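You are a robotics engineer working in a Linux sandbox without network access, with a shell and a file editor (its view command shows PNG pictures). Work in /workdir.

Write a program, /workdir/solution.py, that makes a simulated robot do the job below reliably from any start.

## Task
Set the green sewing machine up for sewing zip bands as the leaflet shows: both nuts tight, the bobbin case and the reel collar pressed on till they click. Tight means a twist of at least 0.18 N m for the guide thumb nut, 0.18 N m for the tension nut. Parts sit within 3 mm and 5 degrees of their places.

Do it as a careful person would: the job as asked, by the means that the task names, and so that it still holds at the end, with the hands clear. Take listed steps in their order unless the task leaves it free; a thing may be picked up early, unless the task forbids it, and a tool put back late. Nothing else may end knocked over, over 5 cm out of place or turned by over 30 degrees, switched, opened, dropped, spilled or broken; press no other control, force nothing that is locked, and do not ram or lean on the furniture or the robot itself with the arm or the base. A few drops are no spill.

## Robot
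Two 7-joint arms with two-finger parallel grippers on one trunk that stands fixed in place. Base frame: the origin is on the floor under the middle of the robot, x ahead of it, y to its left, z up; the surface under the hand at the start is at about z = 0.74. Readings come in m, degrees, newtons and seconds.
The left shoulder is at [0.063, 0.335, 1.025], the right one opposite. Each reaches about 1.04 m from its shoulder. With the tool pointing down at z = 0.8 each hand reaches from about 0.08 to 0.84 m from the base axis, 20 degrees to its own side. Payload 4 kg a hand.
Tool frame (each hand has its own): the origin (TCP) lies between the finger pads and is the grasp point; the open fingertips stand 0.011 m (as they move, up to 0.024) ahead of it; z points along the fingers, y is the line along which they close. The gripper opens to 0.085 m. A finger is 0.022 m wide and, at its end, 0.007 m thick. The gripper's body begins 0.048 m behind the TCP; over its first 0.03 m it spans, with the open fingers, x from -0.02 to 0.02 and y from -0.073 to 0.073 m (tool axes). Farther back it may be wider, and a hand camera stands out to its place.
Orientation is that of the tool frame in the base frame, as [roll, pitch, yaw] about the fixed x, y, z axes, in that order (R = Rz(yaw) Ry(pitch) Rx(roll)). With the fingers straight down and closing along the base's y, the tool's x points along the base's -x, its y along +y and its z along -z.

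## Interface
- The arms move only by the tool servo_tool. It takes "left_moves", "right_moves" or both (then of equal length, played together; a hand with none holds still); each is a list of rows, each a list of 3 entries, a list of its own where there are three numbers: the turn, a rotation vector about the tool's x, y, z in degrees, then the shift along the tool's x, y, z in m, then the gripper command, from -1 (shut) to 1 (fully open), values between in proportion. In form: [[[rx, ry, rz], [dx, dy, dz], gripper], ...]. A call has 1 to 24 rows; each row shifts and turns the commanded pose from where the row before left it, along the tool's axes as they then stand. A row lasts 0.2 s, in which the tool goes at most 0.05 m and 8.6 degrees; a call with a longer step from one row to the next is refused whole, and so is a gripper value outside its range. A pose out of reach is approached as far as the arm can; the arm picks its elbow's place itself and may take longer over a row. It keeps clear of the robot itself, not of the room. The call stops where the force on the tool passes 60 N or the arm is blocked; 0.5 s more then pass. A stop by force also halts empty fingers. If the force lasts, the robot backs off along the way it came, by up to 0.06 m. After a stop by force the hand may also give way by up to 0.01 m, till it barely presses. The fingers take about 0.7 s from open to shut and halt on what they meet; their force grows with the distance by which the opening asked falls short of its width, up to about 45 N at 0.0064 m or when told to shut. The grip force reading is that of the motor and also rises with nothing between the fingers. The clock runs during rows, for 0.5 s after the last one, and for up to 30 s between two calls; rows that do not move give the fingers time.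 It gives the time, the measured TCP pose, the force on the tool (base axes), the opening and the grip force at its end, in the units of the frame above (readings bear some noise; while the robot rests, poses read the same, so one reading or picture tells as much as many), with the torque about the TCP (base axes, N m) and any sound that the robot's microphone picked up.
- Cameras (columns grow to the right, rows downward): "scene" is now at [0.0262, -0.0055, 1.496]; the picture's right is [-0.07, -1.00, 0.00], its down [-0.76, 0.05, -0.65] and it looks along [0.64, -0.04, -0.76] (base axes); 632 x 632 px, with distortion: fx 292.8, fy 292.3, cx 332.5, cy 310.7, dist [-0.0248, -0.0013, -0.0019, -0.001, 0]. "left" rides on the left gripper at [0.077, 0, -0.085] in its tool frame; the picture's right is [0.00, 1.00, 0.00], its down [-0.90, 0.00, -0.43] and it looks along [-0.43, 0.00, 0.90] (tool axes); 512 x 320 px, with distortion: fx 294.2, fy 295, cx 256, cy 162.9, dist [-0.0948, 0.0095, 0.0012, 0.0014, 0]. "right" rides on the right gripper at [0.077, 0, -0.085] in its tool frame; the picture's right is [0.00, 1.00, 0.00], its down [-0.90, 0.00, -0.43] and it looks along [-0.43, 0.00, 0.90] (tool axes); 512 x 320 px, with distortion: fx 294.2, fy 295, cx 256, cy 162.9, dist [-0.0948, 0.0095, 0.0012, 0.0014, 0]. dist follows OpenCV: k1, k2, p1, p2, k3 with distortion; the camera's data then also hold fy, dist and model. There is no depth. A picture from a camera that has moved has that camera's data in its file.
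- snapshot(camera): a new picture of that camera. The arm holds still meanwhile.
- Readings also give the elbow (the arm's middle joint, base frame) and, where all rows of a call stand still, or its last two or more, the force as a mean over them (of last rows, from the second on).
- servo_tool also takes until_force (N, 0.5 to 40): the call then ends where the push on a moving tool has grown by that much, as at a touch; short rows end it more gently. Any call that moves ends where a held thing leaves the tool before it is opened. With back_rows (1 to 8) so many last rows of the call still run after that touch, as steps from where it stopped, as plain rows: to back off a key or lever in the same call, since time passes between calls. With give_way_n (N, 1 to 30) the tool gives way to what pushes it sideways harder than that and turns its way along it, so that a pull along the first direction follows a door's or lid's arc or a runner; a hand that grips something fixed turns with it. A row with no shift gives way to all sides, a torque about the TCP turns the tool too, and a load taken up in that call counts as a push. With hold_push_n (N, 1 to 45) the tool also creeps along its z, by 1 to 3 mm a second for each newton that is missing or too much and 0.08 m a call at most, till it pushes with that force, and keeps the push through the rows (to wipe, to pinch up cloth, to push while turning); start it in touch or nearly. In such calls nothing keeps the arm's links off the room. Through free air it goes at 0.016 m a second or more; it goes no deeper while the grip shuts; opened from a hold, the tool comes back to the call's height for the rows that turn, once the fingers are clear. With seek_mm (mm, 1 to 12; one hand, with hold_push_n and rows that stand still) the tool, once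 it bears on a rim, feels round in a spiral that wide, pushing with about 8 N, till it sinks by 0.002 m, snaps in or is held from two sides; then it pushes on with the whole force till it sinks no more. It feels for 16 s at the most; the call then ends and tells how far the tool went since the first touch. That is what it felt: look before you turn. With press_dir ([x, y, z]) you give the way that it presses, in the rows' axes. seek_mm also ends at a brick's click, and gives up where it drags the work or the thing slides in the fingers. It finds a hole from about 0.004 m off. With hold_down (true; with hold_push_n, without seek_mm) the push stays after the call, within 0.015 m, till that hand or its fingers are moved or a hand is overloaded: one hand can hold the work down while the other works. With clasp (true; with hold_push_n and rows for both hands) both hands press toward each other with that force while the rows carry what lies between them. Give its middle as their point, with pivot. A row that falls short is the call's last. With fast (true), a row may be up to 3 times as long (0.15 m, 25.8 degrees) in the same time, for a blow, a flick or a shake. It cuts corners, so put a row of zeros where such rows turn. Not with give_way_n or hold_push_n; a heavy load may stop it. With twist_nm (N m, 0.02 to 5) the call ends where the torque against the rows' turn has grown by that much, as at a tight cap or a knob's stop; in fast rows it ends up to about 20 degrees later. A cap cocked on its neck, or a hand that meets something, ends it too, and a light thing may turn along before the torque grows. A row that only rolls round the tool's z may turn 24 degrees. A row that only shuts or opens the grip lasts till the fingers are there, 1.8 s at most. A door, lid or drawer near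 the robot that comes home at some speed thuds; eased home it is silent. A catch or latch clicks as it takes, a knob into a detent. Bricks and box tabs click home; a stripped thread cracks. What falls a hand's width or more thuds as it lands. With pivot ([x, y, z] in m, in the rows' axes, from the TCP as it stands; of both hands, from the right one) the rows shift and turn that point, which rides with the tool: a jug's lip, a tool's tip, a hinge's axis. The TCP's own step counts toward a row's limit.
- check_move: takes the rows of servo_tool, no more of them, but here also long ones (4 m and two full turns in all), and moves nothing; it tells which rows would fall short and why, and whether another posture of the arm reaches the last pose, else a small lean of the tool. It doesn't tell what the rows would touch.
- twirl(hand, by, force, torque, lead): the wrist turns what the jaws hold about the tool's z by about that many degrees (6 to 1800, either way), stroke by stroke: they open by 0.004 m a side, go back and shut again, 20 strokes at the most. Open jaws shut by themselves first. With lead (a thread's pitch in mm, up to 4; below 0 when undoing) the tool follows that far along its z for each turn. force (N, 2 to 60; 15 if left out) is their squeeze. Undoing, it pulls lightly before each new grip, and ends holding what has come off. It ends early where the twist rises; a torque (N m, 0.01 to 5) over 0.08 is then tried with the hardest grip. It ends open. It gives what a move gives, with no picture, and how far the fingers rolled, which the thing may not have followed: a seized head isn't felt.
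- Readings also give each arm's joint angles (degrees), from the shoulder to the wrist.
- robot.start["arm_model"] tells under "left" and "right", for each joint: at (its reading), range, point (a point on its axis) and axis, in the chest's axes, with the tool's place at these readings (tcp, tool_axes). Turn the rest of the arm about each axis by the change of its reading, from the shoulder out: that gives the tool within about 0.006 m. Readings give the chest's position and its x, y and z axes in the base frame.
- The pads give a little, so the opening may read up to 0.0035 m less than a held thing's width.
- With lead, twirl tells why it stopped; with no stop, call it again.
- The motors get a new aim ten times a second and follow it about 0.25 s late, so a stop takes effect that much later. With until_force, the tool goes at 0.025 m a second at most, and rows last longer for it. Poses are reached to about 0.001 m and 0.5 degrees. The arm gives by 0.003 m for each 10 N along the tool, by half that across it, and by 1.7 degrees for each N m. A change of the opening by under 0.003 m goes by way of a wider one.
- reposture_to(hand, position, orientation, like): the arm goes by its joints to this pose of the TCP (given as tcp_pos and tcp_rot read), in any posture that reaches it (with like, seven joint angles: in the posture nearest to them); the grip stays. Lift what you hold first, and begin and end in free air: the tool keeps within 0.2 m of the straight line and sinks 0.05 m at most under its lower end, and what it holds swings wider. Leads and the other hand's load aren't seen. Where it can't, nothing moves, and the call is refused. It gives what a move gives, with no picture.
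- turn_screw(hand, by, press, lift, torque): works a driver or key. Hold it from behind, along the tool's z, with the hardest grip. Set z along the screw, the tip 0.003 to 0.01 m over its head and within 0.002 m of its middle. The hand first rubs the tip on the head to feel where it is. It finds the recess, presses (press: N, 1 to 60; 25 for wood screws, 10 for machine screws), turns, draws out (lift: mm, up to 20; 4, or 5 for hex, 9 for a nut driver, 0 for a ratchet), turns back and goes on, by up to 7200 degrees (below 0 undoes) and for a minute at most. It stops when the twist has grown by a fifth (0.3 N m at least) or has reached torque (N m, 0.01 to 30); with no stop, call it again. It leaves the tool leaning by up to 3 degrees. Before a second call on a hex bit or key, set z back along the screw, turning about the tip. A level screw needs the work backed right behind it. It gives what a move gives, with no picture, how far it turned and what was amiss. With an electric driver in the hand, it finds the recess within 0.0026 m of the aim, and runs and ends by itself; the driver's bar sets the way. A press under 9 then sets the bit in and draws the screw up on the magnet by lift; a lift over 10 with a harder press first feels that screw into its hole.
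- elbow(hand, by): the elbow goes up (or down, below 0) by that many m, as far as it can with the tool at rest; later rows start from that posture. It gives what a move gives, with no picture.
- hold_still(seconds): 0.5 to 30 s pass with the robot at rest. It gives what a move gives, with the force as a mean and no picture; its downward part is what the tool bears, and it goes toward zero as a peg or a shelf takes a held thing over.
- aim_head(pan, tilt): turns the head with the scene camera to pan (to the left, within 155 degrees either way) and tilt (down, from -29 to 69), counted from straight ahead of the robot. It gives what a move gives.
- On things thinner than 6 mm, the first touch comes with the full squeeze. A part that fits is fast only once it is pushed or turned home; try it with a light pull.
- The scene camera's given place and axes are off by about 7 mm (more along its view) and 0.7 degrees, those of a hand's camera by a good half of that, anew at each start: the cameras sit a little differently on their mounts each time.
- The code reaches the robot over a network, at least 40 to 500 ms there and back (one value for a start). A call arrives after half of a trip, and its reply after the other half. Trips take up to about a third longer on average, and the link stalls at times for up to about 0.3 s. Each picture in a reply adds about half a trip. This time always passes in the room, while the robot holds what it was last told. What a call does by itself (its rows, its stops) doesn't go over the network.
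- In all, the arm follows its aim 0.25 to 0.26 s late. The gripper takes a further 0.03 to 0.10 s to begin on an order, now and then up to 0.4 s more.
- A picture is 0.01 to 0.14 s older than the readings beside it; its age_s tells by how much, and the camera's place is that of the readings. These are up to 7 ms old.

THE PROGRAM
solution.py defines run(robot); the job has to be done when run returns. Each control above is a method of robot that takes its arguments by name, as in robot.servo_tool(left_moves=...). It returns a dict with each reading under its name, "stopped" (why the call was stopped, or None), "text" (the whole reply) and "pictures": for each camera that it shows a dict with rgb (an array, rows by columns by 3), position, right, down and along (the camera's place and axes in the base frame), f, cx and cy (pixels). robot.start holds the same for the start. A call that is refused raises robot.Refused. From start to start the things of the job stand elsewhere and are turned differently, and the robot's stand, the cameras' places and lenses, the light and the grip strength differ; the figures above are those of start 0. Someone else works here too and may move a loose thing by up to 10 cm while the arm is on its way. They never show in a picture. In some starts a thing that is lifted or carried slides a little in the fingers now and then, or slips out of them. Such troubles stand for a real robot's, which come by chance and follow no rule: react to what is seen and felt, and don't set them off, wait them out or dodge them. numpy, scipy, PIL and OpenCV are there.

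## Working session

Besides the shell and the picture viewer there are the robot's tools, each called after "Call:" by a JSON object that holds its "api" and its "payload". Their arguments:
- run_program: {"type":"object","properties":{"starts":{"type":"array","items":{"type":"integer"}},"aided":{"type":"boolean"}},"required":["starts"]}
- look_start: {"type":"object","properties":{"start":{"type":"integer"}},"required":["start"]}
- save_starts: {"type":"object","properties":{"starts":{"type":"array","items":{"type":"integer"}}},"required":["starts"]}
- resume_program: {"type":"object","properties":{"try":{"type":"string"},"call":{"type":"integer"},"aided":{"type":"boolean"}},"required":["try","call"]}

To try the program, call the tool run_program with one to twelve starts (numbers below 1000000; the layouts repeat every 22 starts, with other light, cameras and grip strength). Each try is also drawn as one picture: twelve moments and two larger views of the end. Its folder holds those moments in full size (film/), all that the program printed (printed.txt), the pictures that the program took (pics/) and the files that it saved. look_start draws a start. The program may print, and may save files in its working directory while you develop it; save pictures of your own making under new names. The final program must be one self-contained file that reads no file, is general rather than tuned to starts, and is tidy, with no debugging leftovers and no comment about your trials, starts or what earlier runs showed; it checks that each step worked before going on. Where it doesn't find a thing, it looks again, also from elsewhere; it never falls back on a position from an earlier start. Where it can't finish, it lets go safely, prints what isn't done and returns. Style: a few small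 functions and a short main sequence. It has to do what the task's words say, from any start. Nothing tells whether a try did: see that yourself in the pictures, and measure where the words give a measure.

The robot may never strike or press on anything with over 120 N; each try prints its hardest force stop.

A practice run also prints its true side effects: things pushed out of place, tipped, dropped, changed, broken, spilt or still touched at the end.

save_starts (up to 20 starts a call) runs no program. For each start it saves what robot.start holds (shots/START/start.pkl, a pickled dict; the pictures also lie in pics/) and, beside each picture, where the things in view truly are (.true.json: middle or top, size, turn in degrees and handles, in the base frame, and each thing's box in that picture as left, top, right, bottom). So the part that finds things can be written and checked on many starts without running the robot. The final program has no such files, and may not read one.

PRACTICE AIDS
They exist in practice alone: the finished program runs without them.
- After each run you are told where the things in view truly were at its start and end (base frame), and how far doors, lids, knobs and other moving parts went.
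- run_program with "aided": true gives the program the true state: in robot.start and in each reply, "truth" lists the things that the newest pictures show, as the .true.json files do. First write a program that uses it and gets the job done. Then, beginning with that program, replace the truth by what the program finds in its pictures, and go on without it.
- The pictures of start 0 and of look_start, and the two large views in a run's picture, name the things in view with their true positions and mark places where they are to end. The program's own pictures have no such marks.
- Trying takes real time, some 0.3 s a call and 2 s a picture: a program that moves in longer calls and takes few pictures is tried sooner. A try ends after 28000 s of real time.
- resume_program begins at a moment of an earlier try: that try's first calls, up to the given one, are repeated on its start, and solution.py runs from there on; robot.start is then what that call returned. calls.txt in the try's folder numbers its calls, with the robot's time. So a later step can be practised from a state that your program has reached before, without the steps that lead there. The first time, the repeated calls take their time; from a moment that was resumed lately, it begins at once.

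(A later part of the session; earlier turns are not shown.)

```bash
cd /workdir && cat src/d_arm.py src/e_bench.py
```

```text
# ---------------------------------------------------------------- where an arm can be

DOWN = np.diag([-1.0, 1.0, -1.0])
UPPER_ARM, FOREARM, HAND = 421.0, 314.0, 309.5
WIDE = 85.0
STIFFNESS = np.array([6.0, 6.0, 2.6])       # N per mm


def stack(positions, rotations):
    frames = np.tile(np.eye(4), (len(rotations), 1, 1))
    frames[:, :3, :3], frames[:, :3, 3] = rotations, positions
    return frames


def downward(yaws, leans):
    """Tool orientations for each pair: at yaw 0 the camera is on the robot's side, and a lean above 0 raises it."""
    return turn(np.outer(yaws, UP)) @ DOWN @ turn(np.outer(leans, [0, 1, 0]))


def frames_of(settings):
    """Tool poses from rows of x, y, z, yaw, and the fingers' lean toward x and y."""
    swing = turn(np.c_[settings[:, 5], -settings[:, 4], np.zeros(len(settings))])
    return stack(settings[:, :3], swing @ turn(np.outer(settings[:, 3], UP)) @ DOWN)


def nearest(spheres, solids):
    """The gap between each sphere (x, y, z, radius in the last axis) and the table or the nearest solid, up to 25."""
    points, radii = spheres[..., :3].reshape(-1, 3), spheres[..., 3].ravel()
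    low, high = (points.T - radii - 25).copy(), (points.T + radii + 25).copy()
    lowest, highest = low.min(1, initial=np.inf), high.max(1, initial=-np.inf)
    gaps = np.minimum(points[:, 2] - TABLE - radii, 25.0)
    for solid in solids:
        start, end = solid.bounds
        if np.all((start < highest) & (end > lowest)):
            near = np.flatnonzero((low[2] < end[2]) & (low[1] < end[1]) & (high[1] > start[1])
                                  & (low[0] < end[0]) & (high[0] > start[0]))
            if len(near):
                gaps[near] = np.minimum(gaps[near], solid.distance(points[near]) - radii[near])
    return gaps.reshape(spheres.shape[:-1])


def carried(frames, spheres):
    points = spheres[:, :3] @ frames[:, :3, :3].transpose(0, 2, 1) + frames[:, None, :3, 3]
    return np.concatenate([points, np.broadcast_to(spheres[:, 3:], points.shape[:2] + (1,))], axis=-1)


class Reach:
    """An arm's geometry, with its elbow up."""

    def __init__(self, shoulder):
        self.shoulder = shoulder
        self.trail = np.zeros((0, 6))       # the settings of its latest routes

    def joints(self, frames):
        """Elbow, wrist, the camera's turn away from the elbow, and the room left to the nearest joint limit."""
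        x, z = frames[:, :3, 0], frames[:, :3, 2]
        wrist = frames[:, :3, 3] - HAND * z
        span = length(wrist - self.shoulder)
        out = (wrist - self.shoulder) / span[:, None]
        along = (UPPER_ARM ** 2 - FOREARM ** 2 + span ** 2) / (2 * span)
        rise = UP - out * out[:, 2:]
        rise *= (np.sqrt(np.maximum(UPPER_ARM ** 2 - along ** 2, 0)) / length(rise))[:, None]
        elbow = self.shoulder + out * along[:, None] + rise
        back = (elbow - wrist) / length(elbow - wrist)[:, None]
        bend = np.degrees(np.arccos(np.clip(-(back * z).sum(1), -1, 1)))
        roll = np.degrees(np.arctan2((np.cross(x, back) * z).sum(1), (back * x).sum(1))) % 360
        ease = np.min([722 - span, span - 285, bend - 18, 108 - bend, roll - 22, 338 - roll], axis=0)
        return elbow, wrist, roll, ease

    def room(self, frames, opening, solids, load=None):
        """For each tool pose, the gap to the surroundings and the room to the joint limits.
        The pads may come 3 mm closer than the rest; load holds spheres that ride with the tool."""
        elbow, wrist, _, ease = self.joints(frames)
        spheres = carried(frames, np.vstack([hand_spheres(opening)] + ([] if load is None else [load])))
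        low_elbow = elbow - UP * 0.3 * np.maximum(elbow[:, 2:] - wrist[:, 2:], 0)
        forearm = [np.c_[wrist + (low_elbow - wrist) * share, np.full(len(frames), 50)] for share in (0.15, 0.3, 0.5, 0.7)]
        gaps = nearest(np.concatenate([spheres, np.stack(forearm, axis=1)], axis=1), solids)
        gaps[:, :FINGER_SPHERES] += 3
        return gaps.min(1), ease

    def setting(self, frame):
        """The row for frames_of, with the yaw counted so that going from row to row avoids the wrist's stop."""
        z = frame[:3, 2]
        lean = z[:2] / max(length(z[:2]), 1e-9) * np.degrees(np.arctan2(length(z[:2]), -z[2]))
        x = turn([lean[1], -lean[0], 0]).T @ frame[:3, 0]
        _, wrist, roll, _ = self.joints(frame[None])
        about = np.degrees(np.arctan2(*(wrist[0] - self.shoulder)[1::-1])) + roll[0]
        return np.r_[frame[:3, 3], about + (np.degrees(np.arctan2(-x[1], -x[0])) - about + 180) % 360 - 180, lean]

    def waypoints(self, start, goal):
        """Settings that a route may go through: over either end, drawn in or not, and between them."""
        rows = []
        for end, other in ((start, goal), (goal, start)):
            out = (end[:2] - self.shoulder[:2]) / length(end[:2] - self.shoulder[:2])
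            for lift, pull in itertools.product((0, 30, 70, 120, 190, 260, 330), (0, 50, 120)):
                place = end[:3] + np.r_[-out * pull, lift]
                rows += [np.r_[place, end[3:]], np.r_[place, other[3], end[4:]], np.r_[place, end[3], out * 15]]
            rows += [np.r_[end[:3] - back * frames_of(end[None])[0, :3, 2], end[3:]] for back in (50, 110)]
        middle = (start + goal) / 2
        for x, y, z in itertools.product((400, middle[0], 760), (start[1], middle[1], goal[1]), (870, 960, 1060)):
            rows.append(np.r_[x, y, z, middle[3], np.interp(x, (400, 760), (0, 25)), 0])
        return np.array(rows)

    def route(self, start, goal, opening, solids, load, margin, scatter):
        """The settings of a short way between two tool poses that keeps the margin, or None.
        So many waypoints as scatter says are added by chance."""
        start, goal = self.setting(start), self.setting(goal)
        nodes = np.vstack([start, goal, self.waypoints(start, goal), self.trail])
        chance = np.random.default_rng(len(self.trail))
        nodes = np.vstack([nodes, chance.choice(nodes, scatter) + chance.normal(0, [30, 30, 30, 25, 12, 12], (scatter, 6))])
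        gaps, ease = self.room(frames_of(nodes), opening, solids, load)
        keep = (np.arange(len(nodes)) < 2) | ((gaps > margin) & (ease > 0))
        nodes, gaps, ease = nodes[keep], np.minimum(gaps[keep] - 1, margin), np.minimum(ease[keep] - 3, 0)

        def free(a, b):
            share = np.linspace(0, 1, int(3 + 4 * rows_between(nodes[a], nodes[b])))
            way = share * 45 * rows_between(nodes[a], nodes[b])
            found = self.room(frames_of(nodes[a] + np.outer(share, nodes[b] - nodes[a])), opening, solids, load)
            needed = np.minimum(np.minimum(gaps[a] + 0.1 * way, gaps[b] + 0.1 * way[::-1]), margin)
            return np.all(found[0] > needed) and np.all(found[1] > min(ease[a], ease[b]))

        change = nodes[:, None] - nodes
        cost = rows_between(0, change) + length(change[..., :3]) / 90 + 4
        known = set()
        for _ in range(1500):
            distance, before = dijkstra(cost, indices=0, return_predecessors=True)
            if np.isinf(distance[1]):
                return None
            path = [1]
            while path[0] != 0:
                path.insert(0, before[path[0]])
            for leg in sorted(zip(path, path[1:]), key=lambda pair: min(pair)):
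                if leg not in known and not free(*leg):
                    cost[leg] = np.inf
                    break
                known.add(leg)
            else:
                return nodes[path]
        return None


def rows_between(a, b):
    """How many rows of 45 mm and 8 degrees it takes from one setting to another."""
    change = b - a
    return np.maximum(length(change[..., :3]) / 45, (abs(change[..., 3]) + length(change[..., 4:])) / 8)


# ---------------------------------------------------------------- moving an arm

class Arm(Reach):
    """One arm: its readings, the pose that it was last sent to (aim), and its moves."""

    def __init__(self, robot, side):
        self.robot, self.side, self.sign = robot, side, 1 if side == "left" else -1
        start = robot.start
        super().__init__(1000 * np.array(start["chest position"]) + [60, 335 * self.sign, 0])
        self.take(start)
        self.aim, self.asked, self.moves, self.heard = self.tool, WIDE, 1, ""
        self.cramped = False        # whether its posture has kept it from getting somewhere
        picture = start["pictures"][side]
        left, _, right = np.linalg.svd(np.array([picture["right"], picture["down"], picture["along"]]).T)
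        self.camera = Camera(inverse(self.tool) @ pose(1000 * np.array(picture["position"]), left @ right))
        self.home = stack([400, 560 * self.sign, 1060], downward([180], [0]))[0]

    def take(self, reply):
        def reading(name):
            return np.array(reply.get(f"{self.side}_mean {name}", reply[f"{self.side}_{name}"]))
        self.tool = pose(1000 * reading("tcp_pos"), Rotation.from_euler("xyz", reading("tcp_rot"), True).as_matrix())
        self.force, self.torque = reading("force"), reading("ft_torque")
        self.opening, self.elbow = 1000 * reading("opening"), 1000 * reading("elbow")
        self.swivel = abs(reading("joint angles")[2])
        return reply

    def play(self, frames, **options):
        """Sends the tool through these poses; tells whether one of the options has ended that early."""
        for first in range(0, len(frames), 24):
            rows = []
            for frame in frames[first:first + 24]:
                step = inverse(self.aim) @ frame
                spin, shift = turn_vector(step[:3, :3]).round(1), step[:3, 3].round(1)
                rows.append([spin.tolist(), (shift / 1000).round(4).tolist(), self.asked / 42.5 - 1])
                self.aim = self.aim @ pose(shift, spin)
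            reply = self.take(self.robot.servo_tool(**{f"{self.side}_moves": rows}, **options))
            self.heard += str(reply.get("heard") or "")
            stopped = reply["stopped"] or next((key for key in reply if "out of reach" in key), None)
            if stopped:
                self.aim = self.tool
                if "left the tool" in stopped:
                    raise Lost("it slipped out of the fingers")
                if not reply["stopped"]:
                    self.cramped = True
                    self.lift_elbow()
                if not reply["stopped"] or ("seek_mm" not in options and "asked" not in stopped):
                    raise Trouble(f"the {self.side} arm was stopped: {stopped}")
                return True
        return False

    def glide(self, goal, speed=1.0):
        """Goes straight to a pose or setting through free air, gently at both ends."""
        start = self.setting(self.aim)
        goal = self.setting(goal) if goal.ndim == 2 else goal
        steps = np.r_[0.4, np.ones(int(rows_between(start, goal) / speed)), 0.7, 0.4, 0.15, 0.05, 0]
        self.play(frames_of(start + np.outer(np.cumsum(steps) / steps.sum(), goal - start)))
        error = inverse(self.aim) @ self.tool
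        if length(self.force) < 3:
            self.moves = self.moves + 1 if length(error[:3, 3]) < 4 else 1
            gain = max(1 / self.moves, 0.25)
            self.aim = self.aim @ pose(gain * error[:3, 3], gain * turn_vector(error[:3, :3]))

    def lower(self, depth, force):
        """Goes straight down by depth, or till the push has grown by force; tells whether it touched."""
        top = self.aim
        touched = self.play([raised(top, -z) for z in np.linspace(0, depth, int(depth / 4) + 2)[1:]], until_force=force)
        if touched:
            self.aim = raised(top, self.tool[2, 3] - top[2, 3])
        return touched

    def press(self):
        """Pushes down with about 12 N from a touch, and eases off without ever pulling."""
        self.play([raised(self.aim, -z) for z in (1.5, 3, 4.5, 4.5, 4.5, 3, 2, 1)])

    def seek(self):
        """Feels round for the hole or post under the held part and pushes it on, then takes the load off."""
        if not self.play([self.aim] * 3, seek_mm=4, hold_push_n=8, press_dir=(-self.aim[2, :3]).tolist()):
            self.aim = pose(-self.force / STIFFNESS) @ self.tool
            self.play([self.tool] * 3)
        self.moves = 0

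    def set_opening(self, width):
        width = float(np.clip(width, 0, WIDE))
        if abs(width - self.asked) > 0.5:
            self.asked = width
            self.play([self.aim] * 2)

    def follow(self, route):
        self.trail = np.vstack([self.trail, route])[-12:]
        for setting in route[1:]:
            self.glide(setting)
        if length(self.elbow - self.joints(self.tool[None])[0][0]) > 60:
            self.lift_elbow()

    def lift_elbow(self):
        self.take(self.robot.elbow(hand=self.side, by=0.2))
        self.aim = self.tool

    def unfold(self):
        """Goes from high over the table to its home pose, in a posture with the elbow up."""
        angles = Rotation.from_matrix(self.home[:3, :3]).as_euler("xyz", degrees=True)
        try:
            self.take(self.robot.reposture_to(hand=self.side, position=(self.home[:3, 3] / 1000).tolist(),
                                              orientation=angles.tolist(), like=[-34, 14, 0, 88, 0, 78, 34]))
        except self.robot.Refused:
            self.glide(self.home)
        self.aim, self.moves, self.cramped = self.tool, 1, False

    def rest(self):
        return self.take(self.robot.hold_still(seconds=0.5))

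    def shoot(self):
        self.rest()
        picture = self.robot.snapshot(camera=self.side)["pictures"][self.side]
        return Shot(picture, self.camera, self.tool, self.opening)


# ---------------------------------------------------------------- the bench

# For the left hand: where its camera stands, and the tool's yaw and lean. The right hand's are mirrored.
SURVEY = [((400, 440, 1160), 180, 15), ((500, 480, 1170), 180, 22), ((600, 440, 1170), 180, 25),
          ((690, 480, 1170), 180, 28), ((770, 420, 1160), 180, 30), ((770, 110, 1150), 180, 25),
          ((600, 130, 1150), 180, 25), ((560, 230, 1140), 270, 0), ((420, 120, 1140), 180, 15),
          ((560, -60, 1150), 90, 0)]

CLUTTER = box((200, 1100), (-900, 900), (TABLE, TABLE + 22))     # blocks and trays may lie anywhere


def backdrop(shots, machine):
    """Solids for the leaflets and the wall, which rise behind the machine and lean away from it."""
    xs, ys = np.arange(700, 1100, 5.0), np.arange(-560, 760, 5.0)
    grid = np.stack(np.meshgrid(xs, ys, [TABLE]), -1)[:, :, 0]
    seen = np.array([shot.sees(grid, [solid.moved(machine) for solid in BODY]) for shot in shots])
    wood = np.array([read(shot.colours["wood"], shot.project(grid)) > 0.5 for shot in shots]) & seen
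    covered = ((wood.sum(0) <= 0.25 * seen.sum(0)) & (seen.any(0) | (xs > 850))).astype(np.uint8)
    covered = cv2.morphologyEx(covered, cv2.MORPH_CLOSE, np.ones((3, 3), np.uint8))
    covered = cv2.morphologyEx(covered, cv2.MORPH_OPEN, np.ones((23, 23), np.uint8))
    solids = [box((1010, 1100), (-900, 900), (TABLE, 1600))]
    for first in range(0, len(ys), 12):
        rows, columns = np.nonzero(covered[first:first + 12])
        if len(columns) and xs[columns.min()] < 930:
            span = ys[first + rows[columns < columns.min() + 12]]
            foot = pose([xs[columns.min()] - 4, 0, TABLE], [0, 36, 0])
            solids.append(box((0, 120), (span.min() - 10, span.max() + 10), (0, 335)).moved(foot))
    return solids


class Bench:
    """Both arms and all that is known of the work on the table."""

    def __init__(self, robot):
        self.arms = [Arm(robot, "left"), Arm(robot, "right")]
        self.parts = make_parts()
        self.machine, self.body, self.fixed = None, [], []
        self.busy = None        # the arm that is away from its home pose
        self.held = None        # the move whose part is in its fingers

    def solids(self, *without):
        """Everything that a hand has to keep clear of, but for the given parts."""
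        loose = [part for part in self.parts if part.pose is not None and part not in without]
        return self.fixed + [solid for part in loose for solid in part.at(part.pose)]

    def seat_of(self, part):
        return self.machine @ pose([*part.seat.centre, part.seat.height])

    def way(self, arm, start, goal, opening, move):
        """A free route between two tool poses, with the part of a move in the hand if there is one; or None."""
        part = move and move.part
        load = move and carried(inverse(move.grasp)[None], part.spheres)[0]
        for margin, scatter in ((16, 0), (11, 0), (7, 200)):
            route = arm.route(start, goal, opening, self.solids(part) + [CLUTTER], load, margin, scatter)
            if route is not None:
                return route
        return None

    def go(self, arm, goal):
        route = self.way(arm, arm.aim, goal, arm.opening, self.held)
        if route is None:
            raise Trouble(f"the {arm.side} arm has no free way")
        arm.follow(route)

    def travel(self, arm, goal):
        """Takes the arm and what it holds to a pose, once its posture is good and the other arm is out of the way."""
        if self.busy is not arm or arm.cramped or (arm.swivel > 45 and not self.held):
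            self.park()
        self.busy = arm
        self.go(arm, goal)

    def park(self):
        """Takes the busy arm home; there it leaves any awkward posture that it has drifted into."""
        arm = self.busy
        if arm:
            if not (arm.cramped and arm.tool[2, 3] > 1030):
                self.go(arm, arm.home)
            if arm.cramped or arm.swivel > 12:
                arm.unfold()
        self.busy = None

    def survey(self):
        """Looks over the whole table from high above with both hands' cameras."""
        self.park()
        shots = []
        for arm in self.arms:
            for eye, yaw, lean in SURVEY:
                axes = downward([yaw * arm.sign], [lean])[0]
                self.travel(arm, pose(np.multiply(eye, [1, arm.sign, 1]) - axes @ arm.camera.mount[:3, 3], axes))
                arm.set_opening(WIDE)
                shots.append(arm.shoot())
            learn_wood(shots[-len(SURVEY):])
        return shots

    def find_machine(self, shots):
        self.machine = fit_machine(shots, rough_machine(shots))
        self.body = [solid.moved(self.machine) for solid in BODY]
        self.fixed = self.body + [solid.moved(self.machine) for solid in CONTROLS + POSTS + SEATS]
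        self.fixed += backdrop(shots, self.machine)

    def viewpoint(self, arm, point, slant, distance=180, avoid=()):
        """A free pose from which the hand's camera sees a point, about slant degrees from straight above
        and not from where the shots in avoid were taken; with its cost."""
        yaws, leans, ranges, aside = corners(range(0, 360, 20), (-15, -5, 7, 20, 33, 48),
                                             distance + np.array([0, 50, 110]), (-0.4, 0, 0.4)).T
        axes = downward(yaws, leans)
        sight = aside[:, None] * (axes @ arm.camera.mount[:3, 0]) + axes @ arm.camera.mount[:3, :3] @ [0, -0.1, 1]
        sight /= length(sight)[:, None]
        eyes = point - sight * ranges[:, None]
        frames = stack(eyes - axes @ arm.camera.mount[:3, 3], axes)
        solids = self.solids()
        gaps, ease = arm.room(frames, WIDE, solids)
        rays = point + UP * 8 + (eyes - point)[:, None] * np.linspace(0.2, 1, 17)[:, None]
        blocked = nearest(np.concatenate([rays, np.zeros(rays.shape[:2] + (1,))], axis=-1), self.body).min(1) < 14
        roll = arm.joints(frames)[2] - arm.joints(arm.aim[None])[2]
        cost = abs(np.degrees(np.arccos(-sight[:, 2])) - slant) / 6 + (ranges - distance) / 25
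        cost += abs(roll) / 60 + 3 * abs(aside) + 12 * blocked
        for shot in avoid:
            cost += 10 * ramp(length(sight - (point - shot.eye) / length(point - shot.eye)), 0.5, 0.1)
        cost[(gaps < 20) | (ease < 4)] = np.inf
        return frames[cost.argmin()], cost.min()

    def look_at(self, arm, point, slant, **options):
        """Takes a close picture of a point, with this arm unless the other gets a much better view."""
        views = [(self.viewpoint(other, point, slant, **options), other) for other in self.arms]
        (frame, cost), arm = min(views, key=lambda view: view[0][1] + 5 * (view[1] is not arm))
        if np.isinf(cost):
            raise Trouble("no camera gets a view of it")
        self.travel(arm, frame)
        arm.set_opening(WIDE)
        return arm.shoot()
```

```bash
cd /workdir && cat src/f_stock.py src/g_handling.py
```

```text
# ---------------------------------------------------------------- knowing where the parts are

def allot(bench, parts, shots, places):
    """Searches the survey for these parts and shares the places found among them, since some look alike."""
    found = [(one, row) for row, part in enumerate(parts) for one in sightings(
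        part, shots, bench.machine, bench.solids(), places * (2 if part.size < 20 else 1), 3 if part.round else 8)]
    spots, table = [], {}
    for one, row in sorted(found, key=lambda pair: -pair[0].sure):
        part = parts[row]
        middle = part.middle(one.pose)[:2]
        same = [length(middle - spot) < 0.7 * (part.radius + radius) for spot, radius in spots]
        if not any(same):
            spots.append((middle, part.radius))
        table.setdefault((row, (same + [True]).index(True)), one)
    worth = np.zeros((len(parts), len(spots)))
    for index, one in table.items():
        worth[index] = max(one.sure - 0.3, 0)
    for row, part in enumerate(parts):
        part.leads = [one.pose for index, one in table.items() if index[0] == row and one.sure > 0.12][:6]
    for row, column in zip(*linear_sum_assignment(worth, maximize=True)):
        if worth[row, column] > 0.12:
            parts[row].pose = table[row, column].pose


def take_stock(bench, shots):
    """Looks for every part whose place is not known: in the survey, then closely wherever it might be."""
    for places in (4, 12):
        allot(bench, [part for part in bench.parts if part.pose is None], shots, places)
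    for part in sorted(bench.parts, key=lambda part: -part.size):
        if part.pose is None:
            nooks = [bench.machine @ pose([*BAY, 18.5]), bench.seat_of(part)]
            any(inspect(bench, part, lead) for lead in part.leads[:2] + nooks + part.leads[2:])


def close_views(bench, part, point, earlier):
    """Two close pictures of a point, from other sides than the earlier ones; none if no camera gets there."""
    arm, distance = bench.arms[int(point[1] < bench.machine[1, 3])], 240 if part.radius > 20 else 180
    try:
        first = bench.look_at(arm, point, 33 if earlier else 0, distance=distance, avoid=earlier)
        return [first, bench.look_at(bench.busy, point, 33, distance=distance, avoid=earlier + [first])]
    except Trouble as trouble:
        log('NO VIEW', trouble)
        return []


def best_sighting(bench, part, guess, shots):
    """Where close views show the part best, preferably near the guess; and whether that is near and sure enough."""
    if on_seat(bench, part, guess):
        found = [rate(part, guess, shots, bench.body, True)]
    else:
        found = [best_lie(part, [guess], shots, bench.machine)]
    found += sightings(part, shots, bench.machine, bench.solids(part), 3, 20 if part.round else 14)
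    enough = 0.26 if len(shots) > 2 else 0.36
    sure = [one for one in found if one.sure > enough and length(part.middle(one.pose) - part.middle(guess)) < 25]
    return (max(sure, key=lambda one: one.evidence), True) if sure else (max(found, key=lambda one: one.sure), False)


def inspect(bench, part, guess):
    """Takes close views of where the part may be, more of them in doubt, and follows what they show.
    Sets its pose and gives the views, if it is there or nearby."""
    part.pose, shots = None, []
    for _ in range(4):
        point = part.middle(guess)
        taken = any(solid.distance(point) < 0 for solid in bench.solids()[len(bench.fixed):])
        views = [] if taken and not on_seat(bench, part, guess) else close_views(bench, part, point, shots)
        if not views:
            break
        shots += views
        best, sure = best_sighting(bench, part, guess, shots)
        if sure:
            part.pose = settled(bench, part, best.pose)
            return shots
        if length(part.middle(best.pose) - point) > 25 and best.sure > 0.2:
            guess, shots = best.pose, []
        elif best.sure < 0.2 or len(shots) > 2:
            break
    return None


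def on_seat(bench, part, frame):
    offset = frame[:3, 3] - bench.seat_of(part)[:3, 3]
    return length(offset[:2]) < 4 and -4 < offset[2] < part.seat.rise and tilt(frame) < 10


def settled(bench, part, frame):
    """Makes a pose that is nearly level, and nearly at a height where things rest, exactly so."""
    if part.reversible and frame[2, 2] < 0:
        frame = frame @ part.flip
    if tilt(frame) < np.clip(170 / part.size, 3, 7):
        floor = TABLE + part.seat.height if on_seat(bench, part, frame) else ground(frame[None, :3, 3], bench.machine)[0]
        level = min(np.maximum(floor, TABLE + np.array(LIFTS)), key=lambda z: abs(z - frame[2, 3]))
        if abs(level - frame[2, 3]) < 2.8:
            return pose([*frame[:2, 3], level], [0, 0, heading(frame)])
    return frame


def locate(bench, part):
    """Gives close views of the part; where it is not where it was, the whole table is searched again."""
    for _ in range(3):
        for guess in [part.pose] if part.pose is not None else part.leads[:2]:
            shots = inspect(bench, part, guess)
            if shots:
                return shots
        take_stock(bench, bench.survey())
    raise Missing(f"the {part.name} is nowhere to be seen")


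# ---------------------------------------------------------------- planning how to move a part

STEEP = (-45, 45, -55, 55)
LIFT = 45.0


@dataclass
class Stand:
    """A pose of a part at which a hand can grip it or let it go."""
    pose: np.ndarray
    opening: float
    rise: float             # how far the hand goes straight down to it and up from it
    cost: float
    stroke: float = 0.0     # how far the hand can turn a nut from there


@dataclass
class Move:
    arm: Arm
    part: Part
    width: float
    grasp: np.ndarray       # the tool's pose in the part's frame
    source: Stand
    target: Stand


def best_stand(arm, part, poses, grasp, width, solids, rise, spares, turning=False):
    """The pose of the part at which the hand has the most room to come straight down on it, or None."""
    tools = poses @ grasp
    cost = np.degrees(np.arcsin(np.minimum(abs(tools[:, 2, 1]), 1))) / 3
    for tool in part.failed:
        cost += 15 * ((abs(tools[:, :3, 1] @ tool[:3, 1]) > 0.8) & (length(tools[:, :3, 3] - tool[:3, 3]) < 25))
    able = (abs(tools[:, 2, 1]) < 0.3) & (tools[:, 2, 2] < -0.5) & (arm.joints(tools)[3] > 3)
    able[able] = arm.room(tools[able], width, solids)[0] > 3.3
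    heights = np.r_[0, np.linspace(8, rise, int(rise / 12) + 2)]
    swept = (pose() + heights[:, None, None] * (pose(UP) - pose()))[:, None] @ tools[able]
    stands = []
    for spare in spares if able.any() else ():
        gaps, ease = (a.reshape(len(heights), -1) for a in arm.room(swept.reshape(-1, 4, 4), width + spare, solids))
        costs = np.full(len(poses), np.inf)
        costs[able] = np.where((gaps.min(0) > 3.3) & (ease.min(0) > 3), 0, np.inf)
        costs[able] += 12 * ramp(gaps[1:].min(0), 14, 3) ** 2 + 8 * ramp(ease.min(0), 22, 0) ** 2
        costs += cost + (spares[0] - spare) / 2
        strokes = np.zeros(len(poses))
        if turning:
            roomy = able.copy()
            roomy[able] = (gaps[:2].min(0) > 4.8) & (ease[0] > 6)
            strokes = 10.0 * np.cumprod([np.roll(roomy, step) for step in range(len(poses))], axis=0)[1:].sum(0)
            costs += np.where(strokes >= 30, 900 / (strokes + 1), np.inf)
        best = costs.argmin()
        stands.append(Stand(poses[best], width + spare, rise, costs[best], strokes[best]))
    return min((stand for stand in stands if stand.cost < np.inf), key=lambda stand: stand.cost, default=None)


def plan(bench, part, grasps, targets, rise, turning=False):
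    """The easiest move of the part to one of the target poses with one of the grasps, or None.
    Without targets, it is gripped and let go where it is."""
    sources, solids, moves = part.twins(part.pose), bench.solids(part), []
    lift = max(LIFT, part.seat.approach * on_seat(bench, part, part.pose))
    for arm, (width, grasp) in itertools.product(bench.arms, grasps):
        if targets is None:
            source = target = best_stand(arm, part, sources[:36], grasp, width, solids, rise, (10, 5), turning)
        else:
            source = best_stand(arm, part, sources, grasp, width, solids, lift, (16, 9))
            target = source and best_stand(arm, part, targets, grasp, width, solids, rise, (10, 5), turning)
        if target:
            lean = np.degrees(np.arccos(min(abs(grasp[2, 2]), 1)))
            cost = source.cost + target.cost + lean / 6 + 2 * (arm is not bench.busy) + 3 * (width < part.radius)
            moves.append((cost, Move(arm, part, width, grasp, source, target)))
    for _, move in sorted(moves, key=lambda pair: pair[0])[:4]:
        start, goal = raised(move.source.pose, move.source.rise) @ move.grasp, raised(move.target.pose, rise) @ move.grasp
        if bench.way(move.arm, start, goal, move.width, move) is not None:
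            return move
    return None


def plan_fitting(bench, part):
    """A move that takes the part straight to its seat, if it stands level and there is one."""
    if tilt(part.pose) > 3:
        return None
    grasps = [(hold.width, hold.grasp(lean)) for hold in part.holds if hold.true for lean in hold.leans]
    targets = None if on_seat(bench, part, part.pose) else part.twins(raised(bench.seat_of(part), part.seat.play))[:36]
    return plan(bench, part, grasps, targets, part.seat.approach, part.seat.thread > 0)


def free_spots(bench, part):
    """Places on the bare table in front of the machine, the freest first."""
    spots = corners(range(340, 461, 20), range(-160, 161, 20), [TABLE])
    room = np.min([solid.distance(spots + UP * 6) for solid in bench.solids(part)], axis=0)
    room = np.minimum(room, part.size / 2 + 60) - 0.08 * length(spots - [410, 0, TABLE])
    return spots[np.argsort(-room)]


def plan_aside(bench, part):
    """A move that sets the part down in a free place: upright, or on its side if it is upside down."""
    slant = float(tilt(part.pose))
    grasps = [(hold.width, hold.grasp(lean)) for hold in part.holds for lean in STEEP + hold.leans * (slant < 55)]
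    rests = [pose()]
    if slant > 125:
        grasps = [(hold.width, part.flip @ replace(hold, low=2).grasp(lean)) for hold in part.holds for lean in STEEP]
        rests = [pose(UP * part.radius, [0, side, 0]) for side in (90, -90)]
    for spot in free_spots(bench, part)[:30:10]:
        targets = np.array([pose(spot, [0, 0, yaw]) @ rest for yaw in range(0, 360, 15) for rest in rests])
        move = plan(bench, part, grasps, targets, LIFT)
        if move:
            return move
    return None


def plan_unhooking(bench, part):
    """If the part is hooked under the shoulder of the cone's post, a move that slides it out sideways."""
    shoulder = apply(inverse(part.pose) @ bench.machine, [*CONE_POST, 11.5])
    if part.round or min(solid.distance(shoulder) for solid in part.solids) > 2:
        return None
    slid = part.pose @ np.array([pose([0, shoulder[1] + side * (part.radius + 14), 0]) for side in (1, -1)])
    free = nearest(carried(raised(slid, 3), part.spheres), bench.body).min(1) > 0
    grasps = [(hold.width, hold.grasp(lean)) for hold in part.holds if hold.true for lean in hold.leans + STEEP]
    return plan(bench, part, grasps, slid[free], LIFT)


# ---------------------------------------------------------------- handling a part

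TWISTS = (0.26, 0.2)        # N m: what a nut is tightened to, and the least that will do where the fingers slip


def in_hand(move):
    """The part's pose as the hand holds it."""
    return move.arm.tool @ inverse(move.grasp)


def check_grip(move):
    if not -4.5 < move.arm.opening - move.width < 2.5:
        log('opening', move.arm.opening, 'force', move.arm.force)
        raise Lost("the fingers have no proper hold of it")


def rise_clear(move):
    """Goes straight up till the hand is clear of the stand that it is at, if any."""
    for stand in (move.source, move.target):
        offset = in_hand(move)[:3, 3] - stand.pose[:3, 3]
        if length(offset[:2]) < 12 and offset[2] < stand.rise - 4:
            move.arm.glide(raised(move.arm.aim, stand.rise - offset[2]), 0.3)


def grip(bench, move):
    """Comes over the part, makes sure that it is still there, comes down and shuts the fingers on it."""
    arm, part, frame, height = move.arm, move.part, move.source.pose, move.source.rise
    part.failed.append(frame @ move.grasp)
    arm.set_opening(move.source.opening)
    bench.travel(arm, raised(frame, height) @ move.grasp)
    seen, support, _ = fit_part(part, frame, [arm.shoot()], bench.body, [2, 2, 1e-3, 1e-3, 1e-3, 2], (4, 3, 2))
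    log('hover', part.name, 'support %.2f' % support, seen[:3, 3] - frame[:3, 3])
    if support < 0.3 - 0.04 * len(part.failed) or length(seen[:3, 3] - frame[:3, 3]) > 3:
        raise Trouble("it is no longer where it was seen")
    goal = pose((seen[:3, 3] - frame[:3, 3]) / 2) @ frame @ move.grasp
    arm.glide(raised(goal, height))
    for allowed in (0, 0.7, 0.7):
        excess = arm.tool[2, 3] - goal[2, 3]
        if excess > allowed and arm.lower(excess, 3):
            log('in the way at', arm.tool[2, 3] - goal[2, 3], arm.force, arm.torque * 10)
            arm.glide(raised(goal, height), 0.3)
            raise Trouble("something is in the way of the fingers")
        if excess < -allowed:
            arm.play([raised(arm.aim, -excess)] * 2)
    bench.held = move
    arm.set_opening(move.width - 8)
    off = inverse(goal) @ arm.tool
    log('gripped', 'off', arm.tool[:3, 3] - goal[:3, 3], 'opening %.1f' % (arm.opening - move.width), arm.force)
    move.grasp = move.grasp @ pose(off[:3, 3] * [1, 0, 1], turn_vector(off[:3, :3]) * [0, 1, 0])
    check_grip(move)
    part.failed.pop()


def carry(bench, move):
    """Lifts the part and brings it over its target."""
    rise_clear(move)
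    check_grip(move)
    over = raised(move.target.pose, move.target.rise) @ move.grasp
    bench.travel(move.arm, over)
    move.arm.glide(over)
    check_grip(move)


def let_go(bench, move):
    """Opens the fingers and draws them straight up."""
    move.part.pose, bench.held = in_hand(move), None
    move.arm.set_opening(move.target.opening)
    rise_clear(move)


def set_down(bench, move):
    carry(bench, move)
    if not move.arm.lower(move.target.rise + 12, 2.5):
        raise Trouble("it does not come down on the table")
    let_go(bench, move)
    move.part.shifts += 1


def unhook(bench, move):
    arm, way = move.arm, move.target.pose[:3, 3] - move.source.pose[:3, 3]
    start = arm.aim
    for share in np.linspace(0, 1, 14)[1:]:
        arm.play([pose(way * share) @ start] * 2)
        log('slid', arm.tool[:3, 3] - start[:3, 3], arm.force, arm.opening)
    let_go(bench, move)


def shortfall(move):
    """How far the held part still is above its seat or, a nut, above the thread."""
    return in_hand(move)[2, 3] - TABLE - move.part.seat.height - move.part.seat.thread


def push_home(move):
    """Lowers the part onto its seat, feeling round where it meets a rim, and presses on it till what has to
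    click has snapped in."""
    arm, seat = move.arm, move.part.seat
    arm.heard = ""
    for _ in range(4):
        if shortfall(move) > seat.slack and not arm.lower(shortfall(move) + 7, 3):
            raise Trouble("it meets nothing on its seat")
        log('lowered', 'short %.1f' % shortfall(move), arm.force, arm.heard)
        if shortfall(move) < seat.slack:
            loose = seat.clicks or "pop" in arm.heard
            if loose:
                arm.press()
                log('pressed', 'short %.1f' % shortfall(move), arm.force, arm.heard)
            if not loose or arm.heard.rfind("snap") > arm.heard.rfind("pop"):
                return check_grip(move)
        arm.seek()
        log('sought', 'short %.1f' % shortfall(move), in_hand(move)[:2, 3] - move.target.pose[:2, 3], arm.reply['stopped'], arm.heard)
    raise Trouble("it does not go onto its seat")


def tighten(move):
    """Screws the held nut down stroke by stroke till it bears the twist."""
    arm, axis, stroke = move.arm, move.target.pose[:3, 3], move.target.stroke
    turns = np.clip(move.part.seat.thread + shortfall(move), 0, move.part.seat.thread)
    start, turned, twists = arm.aim, 0.0, []

    def tight():
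        return sum(twists[-4:]) / 4 >= max(TWISTS[0] - 0.001 * len(twists), TWISTS[1])

    def swung(angle, total):
        return pose(axis - UP * min(total / 360, turns), [0, 0, -angle]) @ pose(-axis) @ start

    def swing(first, last, **options):
        angles = np.linspace(first, last, int(abs(last - first) / 8) + 2)[1:]
        return arm.play([swung(angle, turned + angle * (last > first)) for angle in angles], **options)

    def nip_up(angle):
        """Turns on in small steps with the hardest grip; gives the angle reached."""
        arm.set_opening(move.width - 12)
        last = min(stroke, angle + 50)
        while angle < last and not tight():
            swing(angle, angle + 2.5)
            angle += 2.5
            twists.append((arm.torque + np.cross(arm.tool[:3, 3] - axis, arm.force) / 1000)[2])
        log('twists', np.round(np.multiply(twists[-20:], 100)).astype(int), len(twists), 'at %.0f' % (turned + angle), arm.heard)
        return angle

    while not tight():
        if turned > 360 * (turns + 4):
            raise Trouble("it does not get tight")
        arm.set_opening(move.width - 4)
        check_grip(move)
        angle = stroke
        if swing(0, stroke, twist_nm=0.1):
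            angle = nip_up((heading(start @ inverse(arm.tool)) + 20) % 360 - 20)
        turned += angle
        arm.set_opening(move.target.opening)
        swing(angle, 0)
    if turned < 360 * (turns - 2.5):
        raise Trouble("it binds before it is screwed down")


def check_seated(bench, move):
    """Looks whether the part has stayed on its seat; in doubt, from two more sides."""
    part, seat = move.part, bench.seat_of(move.part)
    shot = move.arm.shoot()
    seen, support, _ = fit_part(part, seat, [shot], bench.body, [1, 1, 2, 2, 2, 2])
    log('seated', part.name, 'support %.2f' % support, seen[:3, 3] - seat[:3, 3], 'tilt %.1f' % tilt(seen), move.arm.heard, 'true', true_offset(shot, part, seat, pose()))
    if support < 0.3 or length(seen[:3, 3] - seat[:3, 3]) > 2.8 or tilt(seen) > 5:
        if not inspect(bench, part, seat) or length(part.pose[:3, 3] - seat[:3, 3]) > 3 or tilt(part.pose) > 5:
            raise Trouble("it has not stayed on its seat")
    part.pose, part.done = seat, True


def fit(bench, move):
    """Carries the part to its seat, makes it fast there and lets it go."""
    if move.source is not move.target:
        carry(bench, move)
    push_home(move)
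    try:
        if move.part.seat.thread:
            tighten(move)
    finally:
        let_go(bench, move)
    check_seated(bench, move)
```

```bash
cd /workdir && cat src/h_main.py dev/hooks.py dev/only.py dev/drops.py dev/build.py
```

```text
# ---------------------------------------------------------------- the job

def empty_hand(bench):
    """After a step that failed: sets down what the hand still holds, or notes where to look for what it has lost."""
    move = bench.held
    if not move:
        return
    part = move.part
    try:
        check_grip(move)
        rise_clear(move)
        lie = pose(rotation=move.target.pose[:3, :3])
        for spot in free_spots(bench, part)[:30:10]:
            rests = np.array([pose(spot - UP * part.lowest(lie), [0, 0, yaw]) @ lie for yaw in range(0, 360, 15)])
            target = best_stand(move.arm, part, rests, move.grasp, move.width, bench.solids(part), LIFT, (10, 5))
            if target:
                return set_down(bench, replace(move, target=target))
        set_down(bench, replace(move, target=move.source))
    except Lost:
        below, seat = in_hand(move)[:3, 3], bench.seat_of(part)
        let_go(bench, move)
        part.pose, part.leads = None, [pose([*below[:2], ground(below[None], bench.machine)[0]])]
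        if length(below[:2] - seat[:2, 3]) < 8:
            part.leads.insert(0, raised(seat, part.seat.thread))


def neighbours(bench, part, frame, reach):
    """The loose parts that lie within reach of where this one would be at that pose, the nearest first."""
    loose = [other for other in bench.parts if other is not part and not other.done and other.pose is not None]
    gaps = {other: min(solid.distance(apply(other.pose, other.rims[:, :3])).min() for solid in part.at(frame))
            for other in loose}
    return sorted((other for other in loose if gaps[other] < reach), key=gaps.get)


def next_move(bench, part):
    """Fitting the part if that can be done; else setting it, or a part that is in the way, down elsewhere."""
    seat = bench.seat_of(part)
    crowd = neighbours(bench, part, seat, 22)
    if not crowd:
        locate(bench, part)
        move = plan_unhooking(bench, part)
        if move:
            return unhook, move
        move = plan_fitting(bench, part)
        if move:
            return fit, move
        crowd = [part] + neighbours(bench, part, part.pose, 90) + neighbours(bench, part, seat, 90)
        crowd.sort(key=lambda other: 0 if other is part and tilt(part.pose) > 3 else other.shifts)
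    for other in crowd:
        if other is not part:
            locate(bench, other)
        move = plan_aside(bench, other)
        if move:
            return set_down, move
    raise Trouble("neither hand can get a grip on it")


def install(bench, part):
    """Brings one part onto its seat, starting over wherever a step fails."""
    reason = "it cannot be held as needed"
    for _ in range(16):
        try:
            empty_hand(bench)
            step, move = next_move(bench, part)
            log_move(step, move)
            grip(bench, move)
            step(bench, move)
        except Missing:
            raise
        except Trouble as trouble:
            log('TROUBLE', part.name, trouble)
            reason = trouble
        if part.done:
            return
    raise Trouble(f"the {part.name} could not be fitted: {reason}")


def stand_clear(bench, failures):
    """Leaves the hands empty and away from the work, as far as that can be done."""
    for step in (empty_hand, Bench.park):
        try:
            step(bench)
        except failures as trouble:
            print(f"The hands may not be clear: {trouble}.")


def run(robot):
    bench, failures = Bench(robot), (Trouble, robot.Refused)
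    try:
        for arm in bench.arms:
            arm.unfold()
        shots = bench.survey()
        bench.find_machine(shots)
        take_stock(bench, shots)
        log_stock(bench, shots)
        for part in bench.parts:
            install(bench, part)
    except failures as trouble:
        print(f"Stopped: {trouble}. Not done:", ", ".join(part.name for part in bench.parts if not part.done))
    stand_clear(bench, failures)
import pickle, time, traceback
DEBUG={}
np.set_printoptions(suppress=True,precision=1,linewidth=200)
class Log:
    f=None; n=0; truth={}; clock=0
def log(*a):
    if Log.f is None: Log.f=open('log.txt','w')
    print('[%4.0f]'%Log.clock,*a,file=Log.f,flush=True)
_take=Arm.take
def take(self,reply):
    Log.clock=reply.get('clock',Log.clock); self.reply=reply; _take(self,reply)
    Log.q=getattr(Log,'q',None) or open('joints.txt','w')
    print('%.0f'%Log.clock,self.side[0],np.round(reply[self.side+'_joint angles']).astype(int),'elbow off %.0f'%length(self.elbow-self.joints(self.tool[None])[0][0]),self.setting(self.tool).round().astype(int),file=Log.q,flush=True)
    for k in reply:
        if 'out of reach' in k: log('REACH',reply[k],reply['left_joint angles'],reply['right_joint angles'],reply['left_tcp_pos'],reply['right_tcp_pos'])
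    return reply
Arm.take=take
def shoot(self):
    self.take(self.robot.hold_still(seconds=0.5))
    r=self.robot.snapshot(camera=self.side); p=r['pictures'][self.side]
    s=Shot(p,self.camera,self.tool,self.opening); s.truth=r.get('truth'); s.n=Log.n; Log.n+=1
    pickle.dump(dict({k:v for k,v in p.items() if k!='rgb'},png=cv2.imencode('.png',p['rgb'])[1],side=self.side,tool=self.tool,open=self.opening,truth=s.truth,mount=self.camera.mount,wood=self.camera.wood,clock=Log.clock),open('s%03d.pkl'%s.n,'wb'))
    return s
Arm.shoot=shoot
def things(shot):
    T=getattr(shot,'truth',None) or []
    return T.get('things',[]) if isinstance(T,dict) else T
def true_offset(shot,part,frame,axes):
    T=[t for t in things(shot) if t['name']==part.name]
    if not T: return None
    t=min(T,key=lambda t:length(np.multiply(t['centre'],1e3)-part.middle(frame)))
    return (np.multiply(t['centre'],1e3)-part.middle(frame))@axes[:3,:3],t['tilt'],None if part.round else round((t['yaw']-heading(frame)+180)%360-180,1)
def log_move(step,m):
    f=lambda s:(m.arm.setting(s.pose@m.grasp).round().astype(int).tolist(),round(s.opening-m.width),round(s.cost,1),s.stroke)
    log('MOVE',step.__name__,m.part.name,m.arm.side,'w',m.width,'lean %.0f'%np.degrees(np.arcsin(m.grasp[2,0])),'tilt %.0f'%tilt(m.part.pose),*f(m.source),'->',*f(m.target))
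def log_stock(b,shots):
    class S: truth=[t for s in shots for t in things(s)]
    log('machine',b.machine[:3,3],'misfit %.2f'%DEBUG['misfit'])
    for p in b.parts:
        e=p.pose is not None and true_offset(S,p,p.pose,pose())
        if p.pose is None or (e and length(e[0])>5): log('STOCK',p.name,None if p.pose is None else (p.pose[:3,3],tilt(p.pose),e))
_inspect=inspect
def inspect(bench,part,guess):
    r=_inspect(bench,part,guess)
    log('inspect',part.name,guess[:3,3].round(),'->',r and (part.pose[:3,3],round(tilt(part.pose)),'sure %.2f'%rate(part,part.pose,r,bench.body,True).sure,'shots',r[0].n,'true',true_offset(r[0],part,part.pose,pose())))
    return r
_run=run
def run(robot):
    try: _run(robot)
    except Exception: log(traceback.format_exc()); raise
    log('END')
def look_in_hand(move):
    """Sees how the part sits between the fingers now, in case it has slid."""
    arm, part = move.arm, move.part
    shot = arm.shoot()
    frame, support, _ = fit_part(part, in_hand(move), [shot], [], [2, 0.3, 1, 0.3, 3, 0.3], (6, 4, 3, 2, 2), arm.tool[:3, :3])
    slid = (frame[:3, 3] - in_hand(move)[:3, 3]) @ arm.tool[:3, :3]
    log('in hand', part.name, 'shot', shot.n, 'support %.2f' % support, slid, 'tilt %.1f' % tilt(frame), 'true', true_offset(shot, part, in_hand(move), arm.tool))


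_push_home=push_home
def push_home(move):
    if move.source is not move.target: look_in_hand(move)
    _push_home(move)
_install0=install
def install(bench,part):
    if part.name in ONLY: _install0(bench,part)
# practice only: lets go of each part once at a random moment of its carry
class Drop: left=None; done=set(); bench=None; rng=None
_carry=carry
def carry(bench,move):
    if move.part not in Drop.done: Drop.left=int(Drop.rng.integers(4,48)); Drop.move=move
    try:
        _carry(bench,move)
        if Drop.left is not None: Drop.left=0; move.arm.play([move.arm.aim]*2)
    finally: Drop.left=None
class Wrap:
    def __init__(s,r): s.r=r
    def __getattr__(s,k): return getattr(s.r,k)
    def servo_tool(s,**kw):
        key=next(k for k in kw if k.endswith('_moves')); rows=kw[key]
        if Drop.left is None or Drop.left>=len(rows):
            if Drop.left is not None: Drop.left-=len(rows)
            return s.r.servo_tool(**kw)
        k,m=Drop.left,Drop.move; Drop.left=None; Drop.done.add(m.part); m.arm.asked=min(m.width+14,85)
        kw[key]=rows[:k]+[[r[0],r[1],m.arm.asked/42.5-1] for r in rows[k:k+3]]
        r=dict(s.r.servo_tool(**kw)); r['stopped']='left the tool'; log('DROP',m.part.name,np.multiply(r[m.arm.side+'_tcp_pos'],1e3).round()); return r
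def tighten(move): pass
_check=check_seated
def check_seated(bench,move):
    if move.part.seat.thread: move.part.pose,move.part.done=raised(bench.seat_of(move.part),6),True
    else: _check(bench,move)
_install=install; skip=set()
def install(bench,part):
    if part.seat.centre in skip: part.done=True; return
    try: _install(bench,part)
    except Trouble as e:
        log('FAILED',part.name,e); skip.add(part.seat.centre); part.done=True
_run2=run
def run(robot):
    Drop.rng=np.random.default_rng(int(abs(robot.start['left_tcp_pos'][0]*1e4+robot.start['right_tcp_pos'][1]*1e5)))
    _run2(Wrap(robot))
import glob,sys
s=''.join(open(f).read() for f in sorted(glob.glob('/workdir/src/[a-y]_*.py')))
for f in sys.argv[1:]: s+='\n\n'+open(f).read()
open('/workdir/solution.py','w').write(s)
```

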